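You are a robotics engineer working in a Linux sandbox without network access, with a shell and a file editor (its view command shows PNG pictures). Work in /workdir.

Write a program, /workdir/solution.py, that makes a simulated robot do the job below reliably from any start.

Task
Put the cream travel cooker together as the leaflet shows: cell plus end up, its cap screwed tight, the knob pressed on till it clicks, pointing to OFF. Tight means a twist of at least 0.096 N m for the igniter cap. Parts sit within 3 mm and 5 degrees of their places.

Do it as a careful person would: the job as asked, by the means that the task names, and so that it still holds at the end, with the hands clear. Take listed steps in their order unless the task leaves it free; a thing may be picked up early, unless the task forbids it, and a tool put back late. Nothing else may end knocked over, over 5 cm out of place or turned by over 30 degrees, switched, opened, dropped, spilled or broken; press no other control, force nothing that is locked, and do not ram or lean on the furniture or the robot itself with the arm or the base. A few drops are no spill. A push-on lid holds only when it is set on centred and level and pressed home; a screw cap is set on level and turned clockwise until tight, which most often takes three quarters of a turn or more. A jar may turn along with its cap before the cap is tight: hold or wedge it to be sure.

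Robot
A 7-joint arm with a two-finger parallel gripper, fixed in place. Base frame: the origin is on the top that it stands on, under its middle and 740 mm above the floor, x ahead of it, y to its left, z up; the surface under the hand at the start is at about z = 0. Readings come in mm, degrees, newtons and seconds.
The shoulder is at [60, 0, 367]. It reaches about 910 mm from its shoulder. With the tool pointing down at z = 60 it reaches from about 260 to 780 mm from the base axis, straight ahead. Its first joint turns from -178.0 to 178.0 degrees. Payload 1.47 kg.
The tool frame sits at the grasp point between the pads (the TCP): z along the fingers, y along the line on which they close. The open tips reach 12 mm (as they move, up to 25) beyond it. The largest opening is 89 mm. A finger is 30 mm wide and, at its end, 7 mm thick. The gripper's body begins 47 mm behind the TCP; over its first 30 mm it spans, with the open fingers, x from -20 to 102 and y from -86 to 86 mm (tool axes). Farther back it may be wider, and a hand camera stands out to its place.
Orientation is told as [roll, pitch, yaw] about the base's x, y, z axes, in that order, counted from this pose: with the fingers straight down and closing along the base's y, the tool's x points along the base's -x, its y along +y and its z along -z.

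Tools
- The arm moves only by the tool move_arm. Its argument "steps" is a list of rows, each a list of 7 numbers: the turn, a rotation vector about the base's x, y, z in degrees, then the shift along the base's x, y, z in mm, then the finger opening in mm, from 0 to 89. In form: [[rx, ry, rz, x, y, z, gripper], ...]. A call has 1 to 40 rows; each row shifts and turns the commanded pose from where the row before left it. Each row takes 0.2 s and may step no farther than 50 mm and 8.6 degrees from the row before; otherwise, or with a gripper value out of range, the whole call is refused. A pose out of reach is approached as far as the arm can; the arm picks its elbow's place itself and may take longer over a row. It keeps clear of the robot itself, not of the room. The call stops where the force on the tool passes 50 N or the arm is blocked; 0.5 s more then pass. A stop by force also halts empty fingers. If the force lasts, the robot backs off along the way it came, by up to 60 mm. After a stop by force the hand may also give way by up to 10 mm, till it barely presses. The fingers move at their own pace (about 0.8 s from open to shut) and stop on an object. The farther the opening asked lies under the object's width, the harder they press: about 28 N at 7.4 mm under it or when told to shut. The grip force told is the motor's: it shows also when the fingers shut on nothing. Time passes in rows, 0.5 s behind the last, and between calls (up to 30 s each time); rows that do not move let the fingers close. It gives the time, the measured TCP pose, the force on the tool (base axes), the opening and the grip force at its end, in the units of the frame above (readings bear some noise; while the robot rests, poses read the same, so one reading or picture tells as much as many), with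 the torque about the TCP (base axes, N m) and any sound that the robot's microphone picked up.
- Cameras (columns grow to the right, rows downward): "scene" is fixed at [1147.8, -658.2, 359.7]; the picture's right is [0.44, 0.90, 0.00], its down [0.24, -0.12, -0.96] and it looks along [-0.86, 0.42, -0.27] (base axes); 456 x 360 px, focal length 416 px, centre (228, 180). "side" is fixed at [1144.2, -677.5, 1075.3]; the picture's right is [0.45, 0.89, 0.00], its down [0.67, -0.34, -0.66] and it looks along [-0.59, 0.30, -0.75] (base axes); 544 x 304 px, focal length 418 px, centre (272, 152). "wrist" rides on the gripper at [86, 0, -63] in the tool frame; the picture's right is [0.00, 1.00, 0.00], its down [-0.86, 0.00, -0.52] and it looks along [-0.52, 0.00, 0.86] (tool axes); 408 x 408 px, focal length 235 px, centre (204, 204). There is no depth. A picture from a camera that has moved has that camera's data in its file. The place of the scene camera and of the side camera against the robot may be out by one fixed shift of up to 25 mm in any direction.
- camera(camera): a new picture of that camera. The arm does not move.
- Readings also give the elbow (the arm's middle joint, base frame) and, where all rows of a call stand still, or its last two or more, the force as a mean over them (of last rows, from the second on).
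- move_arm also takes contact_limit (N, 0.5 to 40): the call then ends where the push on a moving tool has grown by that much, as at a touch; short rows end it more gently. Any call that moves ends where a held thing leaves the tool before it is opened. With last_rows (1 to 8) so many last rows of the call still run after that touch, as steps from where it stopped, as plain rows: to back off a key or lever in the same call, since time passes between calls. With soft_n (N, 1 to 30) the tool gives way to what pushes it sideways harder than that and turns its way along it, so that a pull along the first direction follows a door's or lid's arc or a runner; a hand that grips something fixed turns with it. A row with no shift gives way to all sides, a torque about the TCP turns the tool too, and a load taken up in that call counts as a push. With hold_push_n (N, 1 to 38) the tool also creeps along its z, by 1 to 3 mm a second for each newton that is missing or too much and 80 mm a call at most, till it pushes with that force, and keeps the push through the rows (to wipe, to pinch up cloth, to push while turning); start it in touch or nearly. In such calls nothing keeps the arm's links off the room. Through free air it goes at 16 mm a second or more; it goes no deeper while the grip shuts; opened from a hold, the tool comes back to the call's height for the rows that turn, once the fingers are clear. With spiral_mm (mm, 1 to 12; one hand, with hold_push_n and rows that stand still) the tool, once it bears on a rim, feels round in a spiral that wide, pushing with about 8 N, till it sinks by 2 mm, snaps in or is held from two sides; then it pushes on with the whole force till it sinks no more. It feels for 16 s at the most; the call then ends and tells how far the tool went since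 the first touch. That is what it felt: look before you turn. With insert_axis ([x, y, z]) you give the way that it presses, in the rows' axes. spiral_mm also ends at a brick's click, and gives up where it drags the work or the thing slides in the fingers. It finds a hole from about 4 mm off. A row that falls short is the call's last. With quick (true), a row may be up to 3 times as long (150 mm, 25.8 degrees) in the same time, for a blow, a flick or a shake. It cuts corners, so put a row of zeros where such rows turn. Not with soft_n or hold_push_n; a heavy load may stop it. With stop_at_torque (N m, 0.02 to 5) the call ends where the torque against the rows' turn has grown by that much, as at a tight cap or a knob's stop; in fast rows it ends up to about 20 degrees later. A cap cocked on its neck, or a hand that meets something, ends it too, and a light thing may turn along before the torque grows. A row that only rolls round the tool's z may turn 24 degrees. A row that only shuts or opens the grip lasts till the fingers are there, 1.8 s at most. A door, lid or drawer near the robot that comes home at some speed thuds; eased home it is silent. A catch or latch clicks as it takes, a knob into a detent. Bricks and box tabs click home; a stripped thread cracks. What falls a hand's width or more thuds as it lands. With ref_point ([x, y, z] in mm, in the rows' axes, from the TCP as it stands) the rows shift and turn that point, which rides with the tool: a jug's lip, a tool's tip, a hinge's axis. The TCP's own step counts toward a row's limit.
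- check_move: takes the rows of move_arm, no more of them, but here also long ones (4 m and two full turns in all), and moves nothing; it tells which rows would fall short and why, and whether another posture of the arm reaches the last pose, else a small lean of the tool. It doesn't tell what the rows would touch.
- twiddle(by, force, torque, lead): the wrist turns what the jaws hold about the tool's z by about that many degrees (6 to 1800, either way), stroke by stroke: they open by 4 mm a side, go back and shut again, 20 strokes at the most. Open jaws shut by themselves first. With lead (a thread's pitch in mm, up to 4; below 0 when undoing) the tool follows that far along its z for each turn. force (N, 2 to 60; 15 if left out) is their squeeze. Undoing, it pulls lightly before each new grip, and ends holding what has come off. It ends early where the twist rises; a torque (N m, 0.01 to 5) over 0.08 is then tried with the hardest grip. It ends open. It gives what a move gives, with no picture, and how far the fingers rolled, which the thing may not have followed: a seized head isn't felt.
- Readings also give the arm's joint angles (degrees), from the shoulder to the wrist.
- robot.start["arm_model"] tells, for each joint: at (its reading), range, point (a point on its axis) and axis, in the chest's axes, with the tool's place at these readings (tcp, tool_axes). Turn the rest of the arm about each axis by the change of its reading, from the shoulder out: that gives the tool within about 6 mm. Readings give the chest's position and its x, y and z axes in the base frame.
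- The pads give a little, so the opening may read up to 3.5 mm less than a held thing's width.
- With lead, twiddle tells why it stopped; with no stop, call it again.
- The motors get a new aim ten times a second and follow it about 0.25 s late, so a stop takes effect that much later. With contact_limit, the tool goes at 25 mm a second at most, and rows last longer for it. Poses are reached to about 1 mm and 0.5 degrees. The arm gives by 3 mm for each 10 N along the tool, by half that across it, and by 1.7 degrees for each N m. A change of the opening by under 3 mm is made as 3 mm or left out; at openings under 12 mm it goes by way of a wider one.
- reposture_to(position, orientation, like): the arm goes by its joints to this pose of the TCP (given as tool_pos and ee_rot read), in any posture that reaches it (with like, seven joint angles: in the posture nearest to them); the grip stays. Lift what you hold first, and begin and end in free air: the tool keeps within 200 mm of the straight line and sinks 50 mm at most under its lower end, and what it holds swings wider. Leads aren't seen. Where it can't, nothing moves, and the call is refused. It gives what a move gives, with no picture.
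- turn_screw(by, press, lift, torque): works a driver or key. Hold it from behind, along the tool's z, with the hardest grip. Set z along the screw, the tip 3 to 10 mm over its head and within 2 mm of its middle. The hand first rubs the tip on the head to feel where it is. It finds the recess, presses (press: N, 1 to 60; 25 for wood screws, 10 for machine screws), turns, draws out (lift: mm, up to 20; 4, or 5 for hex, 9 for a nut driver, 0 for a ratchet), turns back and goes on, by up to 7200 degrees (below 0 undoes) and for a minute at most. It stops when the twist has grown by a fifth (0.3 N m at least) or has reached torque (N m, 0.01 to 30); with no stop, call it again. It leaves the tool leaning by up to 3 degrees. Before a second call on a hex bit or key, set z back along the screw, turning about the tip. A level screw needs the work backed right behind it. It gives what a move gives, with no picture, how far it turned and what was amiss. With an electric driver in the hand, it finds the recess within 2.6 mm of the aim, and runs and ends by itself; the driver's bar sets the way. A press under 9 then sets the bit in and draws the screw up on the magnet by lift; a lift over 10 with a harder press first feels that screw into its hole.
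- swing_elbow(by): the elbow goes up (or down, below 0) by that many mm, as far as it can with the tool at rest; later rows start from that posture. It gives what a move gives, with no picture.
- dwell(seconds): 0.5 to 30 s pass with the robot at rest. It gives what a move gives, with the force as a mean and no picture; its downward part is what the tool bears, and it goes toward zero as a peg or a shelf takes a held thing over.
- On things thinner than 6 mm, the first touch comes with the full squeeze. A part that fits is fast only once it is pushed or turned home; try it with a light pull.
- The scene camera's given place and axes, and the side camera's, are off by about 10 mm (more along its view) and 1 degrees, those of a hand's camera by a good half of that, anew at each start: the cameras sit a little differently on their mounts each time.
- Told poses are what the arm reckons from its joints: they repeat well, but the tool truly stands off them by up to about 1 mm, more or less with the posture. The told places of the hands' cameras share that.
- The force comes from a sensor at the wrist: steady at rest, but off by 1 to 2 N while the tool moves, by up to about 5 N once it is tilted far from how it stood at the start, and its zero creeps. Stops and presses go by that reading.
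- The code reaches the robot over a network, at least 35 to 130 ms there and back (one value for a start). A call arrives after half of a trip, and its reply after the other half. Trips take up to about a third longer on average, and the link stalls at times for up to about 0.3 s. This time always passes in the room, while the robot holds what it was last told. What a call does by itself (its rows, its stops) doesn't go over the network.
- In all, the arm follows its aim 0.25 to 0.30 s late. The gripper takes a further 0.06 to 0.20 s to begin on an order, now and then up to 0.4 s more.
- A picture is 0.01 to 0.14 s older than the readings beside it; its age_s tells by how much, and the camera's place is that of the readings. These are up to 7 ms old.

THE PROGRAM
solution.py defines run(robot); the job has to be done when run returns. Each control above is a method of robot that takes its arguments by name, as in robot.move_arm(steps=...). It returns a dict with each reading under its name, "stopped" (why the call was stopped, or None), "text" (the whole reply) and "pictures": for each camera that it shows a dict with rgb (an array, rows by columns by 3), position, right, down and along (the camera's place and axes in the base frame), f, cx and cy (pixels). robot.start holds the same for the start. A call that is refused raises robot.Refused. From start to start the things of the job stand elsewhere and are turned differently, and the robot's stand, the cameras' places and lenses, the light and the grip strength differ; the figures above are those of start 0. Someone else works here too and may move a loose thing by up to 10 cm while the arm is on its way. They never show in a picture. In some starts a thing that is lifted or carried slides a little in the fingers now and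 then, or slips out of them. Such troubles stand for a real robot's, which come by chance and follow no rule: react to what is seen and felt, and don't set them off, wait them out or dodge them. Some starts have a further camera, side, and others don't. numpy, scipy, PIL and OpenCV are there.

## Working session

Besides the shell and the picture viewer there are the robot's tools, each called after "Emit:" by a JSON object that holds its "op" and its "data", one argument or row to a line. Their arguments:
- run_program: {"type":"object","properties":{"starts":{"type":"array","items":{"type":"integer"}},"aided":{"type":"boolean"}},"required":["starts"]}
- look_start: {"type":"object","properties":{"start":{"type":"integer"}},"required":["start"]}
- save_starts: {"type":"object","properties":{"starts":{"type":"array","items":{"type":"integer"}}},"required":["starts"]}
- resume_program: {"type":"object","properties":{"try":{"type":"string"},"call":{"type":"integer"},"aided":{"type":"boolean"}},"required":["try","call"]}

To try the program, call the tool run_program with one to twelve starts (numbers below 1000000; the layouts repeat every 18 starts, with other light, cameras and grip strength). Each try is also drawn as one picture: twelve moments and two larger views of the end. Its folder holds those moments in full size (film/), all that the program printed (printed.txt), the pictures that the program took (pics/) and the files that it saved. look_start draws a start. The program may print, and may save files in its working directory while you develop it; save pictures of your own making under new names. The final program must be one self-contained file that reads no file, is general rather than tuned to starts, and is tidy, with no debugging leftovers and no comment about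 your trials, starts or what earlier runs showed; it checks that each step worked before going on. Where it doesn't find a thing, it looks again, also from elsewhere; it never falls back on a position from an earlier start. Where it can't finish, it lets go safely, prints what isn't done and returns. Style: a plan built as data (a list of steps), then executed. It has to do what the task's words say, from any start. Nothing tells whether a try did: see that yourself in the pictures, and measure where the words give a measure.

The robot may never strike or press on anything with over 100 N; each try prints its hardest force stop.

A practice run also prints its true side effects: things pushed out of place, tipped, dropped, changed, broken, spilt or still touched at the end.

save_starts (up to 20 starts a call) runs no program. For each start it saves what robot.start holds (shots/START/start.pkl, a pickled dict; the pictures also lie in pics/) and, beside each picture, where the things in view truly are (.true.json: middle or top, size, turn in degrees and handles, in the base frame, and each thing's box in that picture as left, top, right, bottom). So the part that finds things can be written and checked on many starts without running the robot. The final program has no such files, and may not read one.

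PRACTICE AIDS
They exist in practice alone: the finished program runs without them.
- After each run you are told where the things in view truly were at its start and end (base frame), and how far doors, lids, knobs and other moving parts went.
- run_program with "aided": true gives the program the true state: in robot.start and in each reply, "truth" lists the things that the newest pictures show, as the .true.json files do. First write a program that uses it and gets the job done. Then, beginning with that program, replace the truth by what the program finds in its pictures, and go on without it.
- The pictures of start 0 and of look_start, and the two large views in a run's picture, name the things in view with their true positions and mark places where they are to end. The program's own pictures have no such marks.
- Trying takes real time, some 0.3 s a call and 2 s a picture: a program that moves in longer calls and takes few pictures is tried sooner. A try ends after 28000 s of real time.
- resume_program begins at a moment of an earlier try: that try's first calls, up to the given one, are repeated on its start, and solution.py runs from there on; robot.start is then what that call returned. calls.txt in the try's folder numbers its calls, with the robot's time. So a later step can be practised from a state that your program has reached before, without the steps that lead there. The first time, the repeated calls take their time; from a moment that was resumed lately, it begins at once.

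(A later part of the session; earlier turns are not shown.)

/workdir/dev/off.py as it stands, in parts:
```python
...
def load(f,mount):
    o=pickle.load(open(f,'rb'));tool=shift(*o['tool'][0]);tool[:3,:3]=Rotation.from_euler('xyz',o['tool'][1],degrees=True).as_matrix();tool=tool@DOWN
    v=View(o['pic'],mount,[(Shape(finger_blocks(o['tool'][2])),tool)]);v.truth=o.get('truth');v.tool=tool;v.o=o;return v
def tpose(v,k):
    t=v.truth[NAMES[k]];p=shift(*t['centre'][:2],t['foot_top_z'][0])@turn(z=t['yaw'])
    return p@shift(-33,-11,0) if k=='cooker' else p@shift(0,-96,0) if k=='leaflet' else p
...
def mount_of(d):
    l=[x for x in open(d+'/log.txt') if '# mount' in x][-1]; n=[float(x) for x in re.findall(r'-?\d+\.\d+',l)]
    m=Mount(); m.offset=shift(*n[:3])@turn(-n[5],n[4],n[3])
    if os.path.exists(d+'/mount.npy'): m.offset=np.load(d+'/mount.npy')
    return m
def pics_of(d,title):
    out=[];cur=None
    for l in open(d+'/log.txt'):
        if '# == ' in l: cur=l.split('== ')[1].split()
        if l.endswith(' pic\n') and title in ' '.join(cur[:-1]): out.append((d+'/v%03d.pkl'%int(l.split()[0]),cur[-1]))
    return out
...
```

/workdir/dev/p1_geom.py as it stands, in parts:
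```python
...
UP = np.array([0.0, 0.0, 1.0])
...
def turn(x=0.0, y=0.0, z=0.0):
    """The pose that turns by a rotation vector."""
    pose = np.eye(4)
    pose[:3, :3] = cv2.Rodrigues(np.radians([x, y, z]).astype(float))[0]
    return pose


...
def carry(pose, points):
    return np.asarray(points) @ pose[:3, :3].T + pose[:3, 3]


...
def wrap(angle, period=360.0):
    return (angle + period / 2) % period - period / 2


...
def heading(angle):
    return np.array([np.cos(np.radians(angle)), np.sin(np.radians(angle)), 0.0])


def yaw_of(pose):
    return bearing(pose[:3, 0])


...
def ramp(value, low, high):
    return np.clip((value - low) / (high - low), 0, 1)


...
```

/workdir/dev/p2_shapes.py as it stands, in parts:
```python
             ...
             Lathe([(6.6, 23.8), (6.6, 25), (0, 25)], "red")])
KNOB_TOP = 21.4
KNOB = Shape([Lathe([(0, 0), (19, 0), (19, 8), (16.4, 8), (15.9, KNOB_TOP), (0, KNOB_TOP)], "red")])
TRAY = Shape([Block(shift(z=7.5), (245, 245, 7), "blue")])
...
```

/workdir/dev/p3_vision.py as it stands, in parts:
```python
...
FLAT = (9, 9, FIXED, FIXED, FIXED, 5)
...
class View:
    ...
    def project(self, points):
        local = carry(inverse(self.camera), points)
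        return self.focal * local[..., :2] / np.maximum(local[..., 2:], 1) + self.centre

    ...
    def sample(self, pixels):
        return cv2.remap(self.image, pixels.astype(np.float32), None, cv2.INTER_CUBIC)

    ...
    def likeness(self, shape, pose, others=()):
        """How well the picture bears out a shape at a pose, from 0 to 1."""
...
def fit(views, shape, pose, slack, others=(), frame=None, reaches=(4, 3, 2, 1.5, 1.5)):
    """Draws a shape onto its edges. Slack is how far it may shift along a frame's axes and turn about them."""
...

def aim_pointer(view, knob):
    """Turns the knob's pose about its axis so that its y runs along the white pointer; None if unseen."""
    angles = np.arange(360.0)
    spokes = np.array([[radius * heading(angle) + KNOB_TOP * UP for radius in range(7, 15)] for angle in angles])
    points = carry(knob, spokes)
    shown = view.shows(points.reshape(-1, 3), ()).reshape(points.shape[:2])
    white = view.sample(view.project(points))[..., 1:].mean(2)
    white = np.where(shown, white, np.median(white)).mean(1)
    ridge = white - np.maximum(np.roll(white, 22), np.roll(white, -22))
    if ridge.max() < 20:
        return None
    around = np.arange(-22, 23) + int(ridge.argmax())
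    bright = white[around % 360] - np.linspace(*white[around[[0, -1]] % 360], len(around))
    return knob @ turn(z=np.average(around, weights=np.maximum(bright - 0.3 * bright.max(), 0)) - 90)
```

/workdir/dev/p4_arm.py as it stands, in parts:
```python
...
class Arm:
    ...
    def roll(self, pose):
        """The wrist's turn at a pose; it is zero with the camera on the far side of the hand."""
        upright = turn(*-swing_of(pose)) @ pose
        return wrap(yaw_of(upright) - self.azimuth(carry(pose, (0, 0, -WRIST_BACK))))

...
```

View /tmp/m.png

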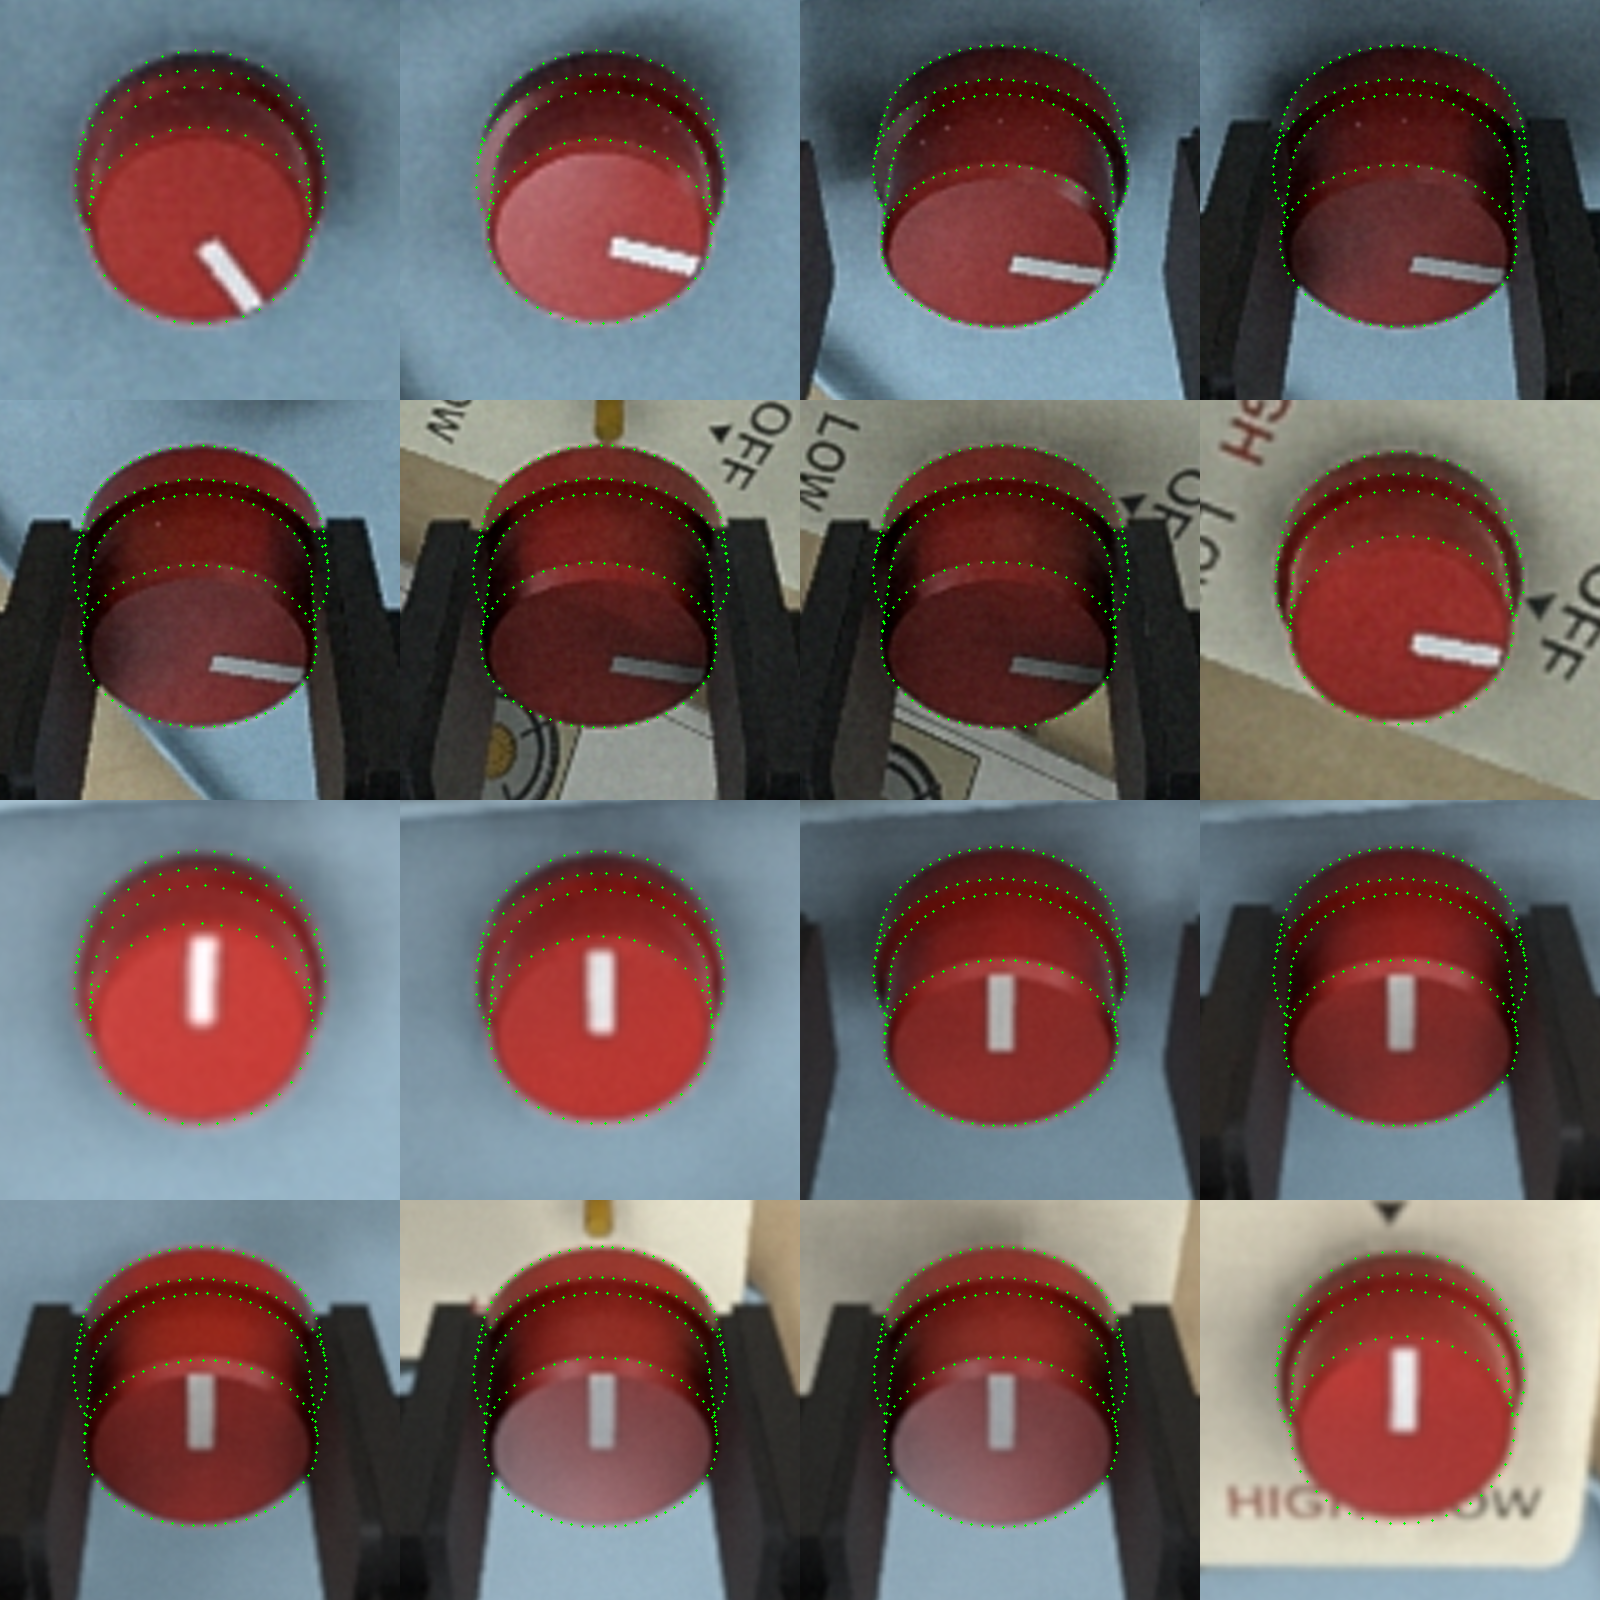

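```bash
cd /workdir && python3 - <<'E'
s=open('dev/p2_shapes.py').read()
s=s.replace('KNOB_TOP = 21.4','KNOB_TOP = 22.2').replace("(16.4, 8), (15.9, KNOB_TOP), (0, KNOB_TOP)], \"red\")])","(16.3, 8), (16.1, 20.8), (15, KNOB_TOP), (0, KNOB_TOP)], \"red\")])")
open('dev/p2_shapes.py','w').write(s)
s=open('dev/p3_vision.py').read()
a=s.index('def aim_pointer(')
s=s[:a]+'''def aim_pointer(view, knob):
    """Turns the knob's pose about its axis so that its y runs along the white pointer; None if unseen."""

    def whiteness(points):
        return view.sample(view.project(carry(knob, points + KNOB_TOP * UP)))[..., 1:].mean(2)

    spokes = whiteness(np.array([[radius * heading(angle) for radius in range(6, 13)] for angle in range(360)])).mean(1)
    ridge = spokes - np.maximum(np.roll(spokes, 25), np.roll(spokes, -25))
    if ridge.max() < 15:
        return None
    knob = knob @ turn(z=int(ridge.argmax()) - 90)
    across, along = np.arange(-4.5, 4.51, 0.25), np.arange(3.5, 12.51, 0.5)
    for _ in range(3):
        bar = whiteness(np.stack(np.meshgrid(across, along, 0), -1)[:, :, 0])
        low = np.maximum(bar[:, :1], bar[:, -1:])
        bar = ramp((bar - low) / (bar.max(1, keepdims=True) - low + 1), 0.2, 0.8) + 1e-6
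        slope = np.polyfit(along, bar @ across / bar.sum(1), 1)[0]
        knob = knob @ turn(z=-np.degrees(np.arctan(slope)))
    return knob


'''
open('dev/p3_vision.py','w').write(s)
E
cat > /tmp/t.py <<'E'
exec(open('/workdir/dev/off.py').read())
ims=[]
for d in ('runs/013_start2','runs/013_start1','runs/010_start10'):
    m=mount_of(d); out=[]
    for f,a in pics_of(d,'knob') if '013' in d else [(d+'/v%d.pkl'%n,'') for n in (202,205,213,215,218,223,225,230)]:
        v=load(f,m); p=fit([v],KNOB,tpose(v,'knob'),FLAT); q=aim_pointer(v,p)
        out.append((None if q is None else round(wrap(yaw_of(q)-yaw_of(tpose(v,'knob'))),1),round(v.likeness(KNOB,p),2)))
    print(d,out)
E
python3 /tmp/t.py; grep 'twiddle\|spiral' runs/013_start[12]/log.txt | sed 's/.*!!//'; grep -v ' pic$' runs/013_start1/log.txt | grep '# hold\|proud\|seated\|real\|pushed\|heard\|TROU' | cut -c1-150
```

```text
runs/013_start2 [(0.6, 0.56), (0.2, 0.63), (-0.5, 0.58), (-0.3, 0.61), (0.1, 0.64), (-0.6, 0.6), (0.9, 0.6), (0.3, 0.64)]
runs/013_start1 [(-1.1, 0.69), (0.0, 0.67), (-0.8, 0.62), (-0.6, 0.63), (-0.7, 0.67), (-0.5, 0.51), (-0.3, 0.54), (-0.2, 0.62)]
runs/010_start10 [(-0.1, 0.54), (0.4, 0.61), (-0.5, 0.63), (-0.6, 0.66), (-0.2, 0.6), (-0.4, 0.61), (-0.7, 0.67), (-0.3, 0.58)]
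 the tool went since the first touch: [-0.2, -1.9, 0.0] | stopped in row 5: it sank and bears again, or is held from two sides; the commanded pose is now the measured one
 fingers rolled: 720.0 | strokes: 6 | stopped: the twist at the wrist rose to the torque asked for
 the tool went since the first touch: [0.5, 0.0, -0.1] | stopped in row 5: it sank and bears again, or is held from two sides; the commanded pose is now the measured one
 the tool went since the first touch: [-1.0, 0.1, 0.1]
 the tool went since the first touch: [0.1, 0.4, 0.0]
 the tool went since the first touch: [-1.5, -1.1, 0.1]
 the tool went since the first touch: [-1.3, 0.2, 0.0]
 the tool went since the first touch: [0.0, 0.7, -2.0] | stopped in row 5: it sank and bears again, or is held from two sides; the commanded pose is now the measured one
 fingers rolled: 716.0 | strokes: 6 | stopped: the twist at the wrist rose to the torque asked for
 the tool went since the first touch: [-1.2, 0.9, 0.3] | stopped in row 5: it sank and bears again, or is held from two sides; the commanded pose is now the measured one
   # hold [0.7 58.3 46.7] yaw 14.7 zax [-0.0 0.1] 0.54
   # hold [0.2 57.4 47.4] yaw 14.7 zax [0.2 1.0] 0.65
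   # hold [0.4 57.0 47.6] yaw 14.7 zax [-0.1 1.3] 0.51
   # hold [0.6 56.4 47.0] yaw 14.7 zax [-0.3 1.5] 0.65
   # proud [562.1 -139.0 55.2] yaw -24.8 zax [0.2 0.1] 1.24
   # seated [-0.2 0.1 -0.3] yaw -0.0 zax [0.0 0.7] 
   # hold [3.0 -0.5 47.7] yaw 20.1 zax [-7.8 -0.1] 0.46
   # hold [2.2 -0.2 48.0] yaw 20.0 zax [-7.1 -0.0] 0.58
   # hold [1.8 -1.0 47.8] yaw 20.0 zax [-7.4 -0.1] 0.64
   # hold [2.1 -0.8 47.7] yaw 20.1 zax [-7.6 0.0] 0.62
   # proud [561.5 -139.1 54.0] yaw -40.0 zax [0.2 -0.1] -0.01
   # seated [-0.2 0.1 -0.3] yaw -0.0 zax [0.6 0.1] 
   # hold [-0.0 -0.9 25.2] yaw -9.8 zax [0.1 0.0] 0.67
   # hold [-0.9 -0.7 26.1] yaw -9.8 zax [0.5 0.0] 0.66
   # hold [-1.1 -1.2 25.7] yaw -9.8 zax [0.7 -0.1] 0.67
   # hold [-1.0 -0.9 26.0] yaw -9.8 zax [0.5 0.0] 0.74
   # proud [561.6 -138.6 92.0] yaw -9.7 zax [-0.1 -0.2] -0.97
   # seated [0.3 0.3 -0.3] yaw 0.0 zax [0.5 -0.4] 
   # hold [-19.1 62.0 70.1] yaw -47.9 zax [22.1 -0.0] 0.73
   # hold [-18.7 61.9 70.3] yaw -47.4 zax [23.0 -0.1] 0.64
   # hold [-19.1 61.4 70.1] yaw -47.5 zax [23.3 -0.1] 0.64
   # hold [-19.1 61.4 69.7] yaw -47.4 zax [22.3 -0.5] 0.73
   # proud [562.2 -139.8 70.0] yaw 35.3 zax [-0.0 0.4] 0.00
   # seated [-0.4 -0.4 -1.0] yaw -0.1 zax [0.5 0.1] 
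   # hold [-0.1 -0.2 60.5] yaw 10.0 zax [0.0 0.1] 0.34
   # hold [-0.1 -0.2 60.7] yaw 10.0 zax [-0.3 -0.3] 0.58
   # hold [0.3 -0.6 59.7] yaw 10.0 zax [1.7 -0.2] 0.64
   # hold [0.7 -0.6 60.5] yaw 10.0 zax [0.6 -0.3] 0.60
   # proud [635.4 -18.8 42.5] yaw -9.7 zax [-0.3 -0.0] 2.49
   # proud [635.6 -20.2 42.5] yaw -8.5 zax [-0.5 -0.5] 2.51
   # seated [0.0 0.2 0.6] yaw 0.0 zax [0.6 -1.0] 
   # hold [0.0 0.8 34.6] yaw 80.0 zax [0.1 0.0] 0.71
   # hold [0.4 0.8 34.9] yaw 80.0 zax [-0.9 -0.0] 0.74
   # hold [-0.2 -0.4 34.5] yaw 80.0 zax [-0.3 0.1] 0.62
   # hold [0.4 -0.8 34.4] yaw 80.0 zax [-0.5 0.0] 0.68
   # proud [634.6 -19.6 74.0] yaw -84.5 zax [0.2 -0.1] 0.00
   # seated [-0.1 -0.2 -0.5] yaw 0.0 zax [-0.9 0.5] 
   # hold [-1.2 0.1 34.5] yaw 90.4 zax [-0.1 0.1] 0.63
   # hold [-1.8 0.2 34.6] yaw 90.3 zax [1.2 0.1] 0.70
   # hold [-2.2 1.2 33.6] yaw 92.2 zax [1.1 -0.0] 0.55
   # hold [-2.6 1.1 34.0] yaw 90.2 zax [1.1 -0.0] 0.59
   # proud [700.6 -112.6 79.6] yaw 35.5 zax [0.2 0.1] 6.65
   # proud [701.0 -112.6 71.6] yaw 35.2 zax [0.4 0.1] -1.36
211 t428 3x[0 -1 0 -2] g0  -> [698.8 -111.8 103.6] [0.2 0.5 -54.7] F[-3.8 0.3 23.2] T[-0.12 0.05 -0.01] gap 32.9/28 q [12 79 -129] el508 !! heard: sna
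   # pushed -7.40 0.32 -19.50
   # seated [-0.3 -1.3 -2.0] yaw -0.1 zax [0.1 0.9] 
real 498 s, cpu 55 s
```

```bash
cd /workdir && cat dev/build.sh && wc -l dev/*.py && cat dev/p1_geom.py dev/p2_shapes.py
```

```text
cd /workdir; cat dev/p[0-9]_*.py dev/debug.py > solution.py; python3 -c "import solution"; rm -rf __pycache__
   40 dev/debug.py
   70 dev/dims.py
   22 dev/gather.py
   51 dev/lib0.py
   10 dev/mont.py
   39 dev/off.py
  237 dev/p1_geom.py
   71 dev/p2_shapes.py
  297 dev/p3_vision.py
  143 dev/p4_arm.py
  379 dev/p5_job.py
   24 dev/rough.py
   25 dev/scan.py
   40 dev/x1.py
 1448 total
"""Puts the travel cooker together: bowl, burner, crown, trivet, cell, cap and knob.

Things are found by matching their shapes to pictures of the hand camera, whose mount is first
calibrated on the cooker. Lengths are in mm and angles in degrees; a pose is a 4 x 4 matrix.
"""
from dataclasses import dataclass
from functools import cache, cached_property
from itertools import product

import cv2
import numpy as np
from scipy.spatial.transform import Rotation

# ---------------------------------------------------------------- poses

UP = np.array([0.0, 0.0, 1.0])


def shift(x=0.0, y=0.0, z=0.0):
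    pose = np.eye(4)
    pose[:3, 3] = x, y, z
    return pose


def turn(x=0.0, y=0.0, z=0.0):
    """The pose that turns by a rotation vector."""
    pose = np.eye(4)
    pose[:3, :3] = cv2.Rodrigues(np.radians([x, y, z]).astype(float))[0]
    return pose


def inverse(pose):
    back = np.eye(4)
    back[:3, :3] = pose[:3, :3].T
    back[:3, 3] = -pose[:3, 3] @ pose[:3, :3]
    return back


def carry(pose, points):
    return np.asarray(points) @ pose[:3, :3].T + pose[:3, 3]


def place(pose):
    return pose[:3, 3].copy()


def put(pose, point):
    """The same attitude at another place."""
    return shift(*(point - place(pose))) @ pose


def turn_between(first, second):
    return Rotation.from_matrix(second[:3, :3] @ first[:3, :3].T).as_rotvec(degrees=True)


def wrap(angle, period=360.0):
    return (angle + period / 2) % period - period / 2


def bearing(vector):
    return float(np.degrees(np.arctan2(vector[1], vector[0])))


def heading(angle):
    return np.array([np.cos(np.radians(angle)), np.sin(np.radians(angle)), 0.0])


def yaw_of(pose):
    return bearing(pose[:3, 0])


def tilt_of(pose):
    return float(np.degrees(np.arccos(np.clip(pose[2, 2], -1, 1))))


def length(vector):
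    return float(np.linalg.norm(vector))


def spaced(size, step):
    """Evenly spread fractions of a stretch, about a step apart."""
    count = max(1, int(round(size / step)))
    return (np.arange(count) + 0.5) / count


def ramp(value, low, high):
    return np.clip((value - low) / (high - low), 0, 1)


# ---------------------------------------------------------------- solids

class Lathe:
    """A body of revolution. Its profile of (radius, height) runs outward, up and back in."""

    def __init__(self, profile, paint, at=(0, 0)):
        self.profile = np.array(profile, float)
        self.sides = list(zip(self.profile[:-1], self.profile[1:]))
        self.paint = paint
        self.at = np.array([at[0], at[1], 0.0])

    def _ring(self, radius, height, step):
        round_trip = 2 * np.pi * radius
        angle = 2 * np.pi * spaced(round_trip, min(step, round_trip / 6))
        outward = np.stack([np.cos(angle), np.sin(angle), 0 * angle], 1)
        return self.at + radius * outward + height * UP, outward[:, [1, 0, 2]] * [-1, 1, 0]

    def edges(self, eye, step):
        """Points and directions along the rims, and along the contours that the eye sees."""
        found = [self._ring(r, z, step) for r, z in np.unique(self.profile, axis=0) if r > 0]
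        eye = eye - self.at
        for (r0, z0), (r1, z1) in self.sides:
            if z1 - z0 < 2:
                continue
            cosine = (r0 + (r1 - r0) * (eye[2] - z0) / (z1 - z0)) / max(length(eye[:2]), 1e-6)
            for sign in (-1, 1) if abs(cosine) < 1 else ():
                outward = heading(bearing(eye) + sign * np.degrees(np.arccos(cosine)))
                run = (r1 - r0) * outward + (z1 - z0) * UP
                points = self.at + (r0 + 0.02) * outward + z0 * UP + np.outer(spaced(length(run), step), run)
                found.append((points, np.tile(run / length(run), (len(points), 1))))
        return found

    def skin(self, step):
        """Points spread over the surface."""
        return np.vstack([self._ring(*(a + part * (b - a)), step)[0]
                          for a, b in self.sides for part in spaced(length(b - a), step)])

    def hides(self, points, eye):
        start, way = points - self.at, eye - points
        way = way / np.linalg.norm(way, axis=1, keepdims=True)
        hidden = np.zeros(len(points), bool)
        with np.errstate(divide="ignore", invalid="ignore"):
            for (r0, z0), (r1, z1) in self.sides:
                if z0 == z1:
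                    far = (z0 - start[:, 2]) / way[:, 2]
                    radius = np.hypot(start[:, 0] + far * way[:, 0], start[:, 1] + far * way[:, 1])
                    hidden |= (far > 0.3) & (radius > min(r0, r1)) & (radius < max(r0, r1))
                    continue
                slope = (r1 - r0) / (z1 - z0)
                radius, growth = r0 + slope * (start[:, 2] - z0), slope * way[:, 2]
                a = way[:, 0] ** 2 + way[:, 1] ** 2 - growth ** 2
                b = start[:, 0] * way[:, 0] + start[:, 1] * way[:, 1] - radius * growth
                root = np.sqrt(b * b - a * (start[:, 0] ** 2 + start[:, 1] ** 2 - radius ** 2))
                for far in ((root - b) / a, (-root - b) / a):
                    height = start[:, 2] + far * way[:, 2]
                    hidden |= (far > 0.3) & (height > min(z0, z1)) & (height < max(z0, z1))
        return hidden

    def distance(self, points):
        """How far the points are from the surface; below zero inside."""
        local = points - self.at
        radius, height = np.hypot(local[:, 0], local[:, 1]), local[:, 2]
        nearest, inside = np.full(len(points), np.inf), np.zeros(len(points), bool)
        for (r0, z0), (r1, z1) in self.sides:
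            dr, dz = r1 - r0, z1 - z0
            part = np.clip(((radius - r0) * dr + (height - z0) * dz) / (dr * dr + dz * dz), 0, 1)
            nearest = np.minimum(nearest, np.hypot(radius - r0 - part * dr, height - z0 - part * dz))
            if dz:
                inside ^= ((height >= z0) != (height >= z1)) & (radius < r0 + dr * (height - z0) / dz)
        return np.where(inside, -nearest, nearest)


class Block:
    """A box of the given size around the origin of a pose."""

    def __init__(self, pose, size, paint):
        self.pose, self.back = pose, inverse(pose)
        self.half = np.array(size, float) / 2
        self.paint = paint

    def _ticks(self, axis, step):
        return (2 * spaced(2 * self.half[axis], step) - 1) * self.half[axis]

    def edges(self, eye, step):
        """Points and directions along the edges that bound the box as the eye sees it."""
        eye, found = carry(self.back, eye), []
        for axis, first, second in product(range(3), (-1, 1), (-1, 1)):
            i, j = (axis + 1) % 3, (axis + 2) % 3
            if (first * eye[i] > self.half[i]) == (second * eye[j] > self.half[j]):
                continue
            points = np.outer(self._ticks(axis, step), np.eye(3)[axis])
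            points[:, i], points[:, j] = first * self.half[i], second * self.half[j]
            found.append((carry(self.pose, points), np.tile(self.pose[:3, axis], (len(points), 1))))
        return found

    def skin(self, step):
        faces = [product(*[(-self.half[i], self.half[i]) if i == axis else self._ticks(i, step)
                           for i in range(3)]) for axis in range(3)]
        return carry(self.pose, [point for face in faces for point in face])

    def hides(self, points, eye):
        start = carry(self.back, points)
        way = carry(self.back, eye) - start + 1e-9
        low, high = (0.05 - self.half - start) / way, (self.half - 0.05 - start) / way
        enter, leave = np.minimum(low, high).max(1), np.maximum(low, high).min(1)
        return (enter < leave) & (leave > 0) & (enter < 1)

    def distance(self, points):
        beyond = np.abs(carry(self.back, points)) - self.half
        return np.linalg.norm(np.maximum(beyond, 0), axis=1) + np.minimum(beyond.max(1), 0)


class Shape:
    """A thing's solids. The rough ones help to find it, but are not measured on."""

    def __init__(self, exact, rough=()):
        self.exact = list(exact)
        self.solids = self.exact + list(rough)
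        self.cloud = np.vstack([solid.skin(6) for solid in self.solids])
        self.middle = (self.cloud.min(0) + self.cloud.max(0)) / 2
        self.radius = float(np.linalg.norm(self.cloud - self.middle, axis=1).max())

    def hides(self, points, eye):
        return np.any([solid.hides(points, eye) for solid in self.solids], axis=0)

    def distance(self, points):
        return np.min([solid.distance(points) for solid in self.solids], axis=0)

    def edges(self, eye, step, rough=False):
        found = [edge for solid in (self.solids if rough else self.exact) for edge in solid.edges(eye, step)]
        points, ways = (np.vstack(column) for column in zip(*found))
        seen = ~self.hides(points, eye)
        return points[seen], ways[seen]

    def patches(self, eye):
        """The surface points that the eye sees, by their paint."""
        return {paint: points[~self.hides(points, eye)] for paint, points in self.samples.items()}

    @cached_property
    def samples(self):
        """A scatter of surface points for each paint."""
        found = {}
        for solid in self.solids:
            found.setdefault(solid.paint, []).append(solid.skin(self.radius / 20))
        return {paint: np.random.default_rng(0).permutation(np.vstack(points))[:120]
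                for paint, points in found.items()}


# ---------------------------------------------------------------- the things

DECK, WELL_FLOOR = 70.0, 54.0
TUBE, STEM = (129.0, 55.0), (129.0, -58.0)
TUBE_TOP, STEM_TOP, JET_TOP, RIM_TOP = 77.5, 83.6, 80.0, 75.0
TRAY_FLOOR, HOLDER_FLOOR = 4.0, 4.0
PRONGS = (45, 135, 225, 315)

RIM = Lathe([(75.7, DECK), (73.4, RIM_TOP), (63, RIM_TOP), (63, DECK)], "steel")
JET = Lathe([(8.9, 66), (8.9, 76.8), (7.1, JET_TOP), (0, JET_TOP)], "brass")
HOB = Shape([RIM, JET, Lathe([(61, DECK), (25, DECK)], "cream")])
COOKER = Shape(
    [RIM, JET,
     Lathe([(11.15, DECK), (11.15, TUBE_TOP), (7.7, TUBE_TOP), (7.7, DECK)], "black", TUBE),
     Lathe([(2.9, DECK), (2.9, STEM_TOP), (0, STEM_TOP)], "brass", STEM)],
    [Block(shift(33, 0, 40.3), (258.4, 208.2, 55.2), "cream")])
BOWL = Shape([Lathe([(19.9, 0), (59.4, 0), (59.9, 34), (58.6, 34), (57.4, 2), (19.9, 2), (19.9, 0)], "steel")])
BURNER = Shape([Lathe([(9.3, 0), (17.8, 0), (17.8, 30), (28, 30), (28, 46), (23, 46), (22.2, 38.2),
                       (9.3, 38.2), (9.3, 0)], "steel")])
CROWN = Shape([Lathe([(0, 0), (21, 0), (21, 7), (29, 7), (29, 16.3), (25, 20), (0, 20)], "brass")])
TRIVET = Shape([Lathe([(77.2, 0), (84, 0), (84, 7.5), (77.2, 7.5), (77.2, 0)], "black")]
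               + [Block(turn(z=prong) @ shift(81, 0, 34.5), (9, 5, 55), "black") for prong in PRONGS]
               + [Block(turn(z=prong) @ shift(61.6, 0, 56.8), (47.6, 5, 10.4), "black") for prong in PRONGS])
CELL = Shape([Lathe([(0, 0), (7, 0), (7, 35.7)], "green"),
              Lathe([(7, 35.7), (7, 49), (2.5, 49), (2.5, 50.3), (0, 50.3)], "copper")])
HOLDER = Shape([Lathe([(0, -4), (19, -4), (19, -1), (11.9, 18), (8.4, 18), (8.4, 0), (0, 0)], "black")])
CELL_IN_HOLDER = Shape(CELL.solids + HOLDER.solids)
CAP = Shape([Lathe([(0, 21), (12, 21), (12, 0), (15.3, 0), (14.7, 23.8), (0, 23.8)], "black"),
             Lathe([(6.6, 23.8), (6.6, 25), (0, 25)], "red")])
KNOB_TOP = 22.2
KNOB = Shape([Lathe([(0, 0), (19, 0), (19, 8), (16.3, 8), (16.1, 20.8), (15, KNOB_TOP), (0, KNOB_TOP)], "red")])
TRAY = Shape([Block(shift(z=7.5), (245, 245, 7), "blue")])
TRAY_RIM = Shape([Block(turn(z=side) @ shift(119, 0, 5.5), (12, 250, 11), "blue") for side in range(0, 360, 90)])
LEAFLET = Shape([Block(turn(x=-25) @ shift(0, 0, 146), (420, 2, 292), "print")])
STAND = Shape([Block(shift(-35, 0, 50), (340, 350, 100), "black"),
               Lathe([(0, 100), (65, 100), (65, 420), (0, 420)], "cream", (60, 0))])

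# ---------------------------------------------------------------- the hand

OPEN = 89.0
DOWN = np.diag([-1.0, 1.0, -1.0, 1.0])


def fingertip(gap):
    """How far the tips reach beyond the TCP: the fingers swing on links as they close."""
    return float(np.sqrt(55.0 ** 2 - (gap / 2 - 9) ** 2)) - 30


def finger_blocks(gap):
    tip = fingertip(gap)
    return [block for side in (-1, 1) for block in (
        Block(shift(0, side * (gap / 2 + 4), tip - 30), (32, 9, 62), "black"),
        Block(shift(0, side * (gap / 2 + 8), tip - 45), (30, 16, 44), "black"),
        Block(shift(0, side * (gap / 2 + 18), tip - 65), (36, 40, 30), "black"))]


PALM = Shape([Block(shift(0, 0, -77), (40, 172, 60), "black"), Block(shift(0, 0, -125), (80, 110, 130), "cream"),
              Block(shift(70, 0, -77), (70, 40, 60), "black"), Block(shift(-58, 0, -115), (40, 40, 50), "black")])


@cache
def fingers(gap):
    return Shape(finger_blocks(gap))


@cache
def hand_points(gap):
    return np.vstack([block.skin(8) for block in finger_blocks(gap)[::3]]
                     + [block.skin(18) for block in finger_blocks(gap) + PALM.solids])
```

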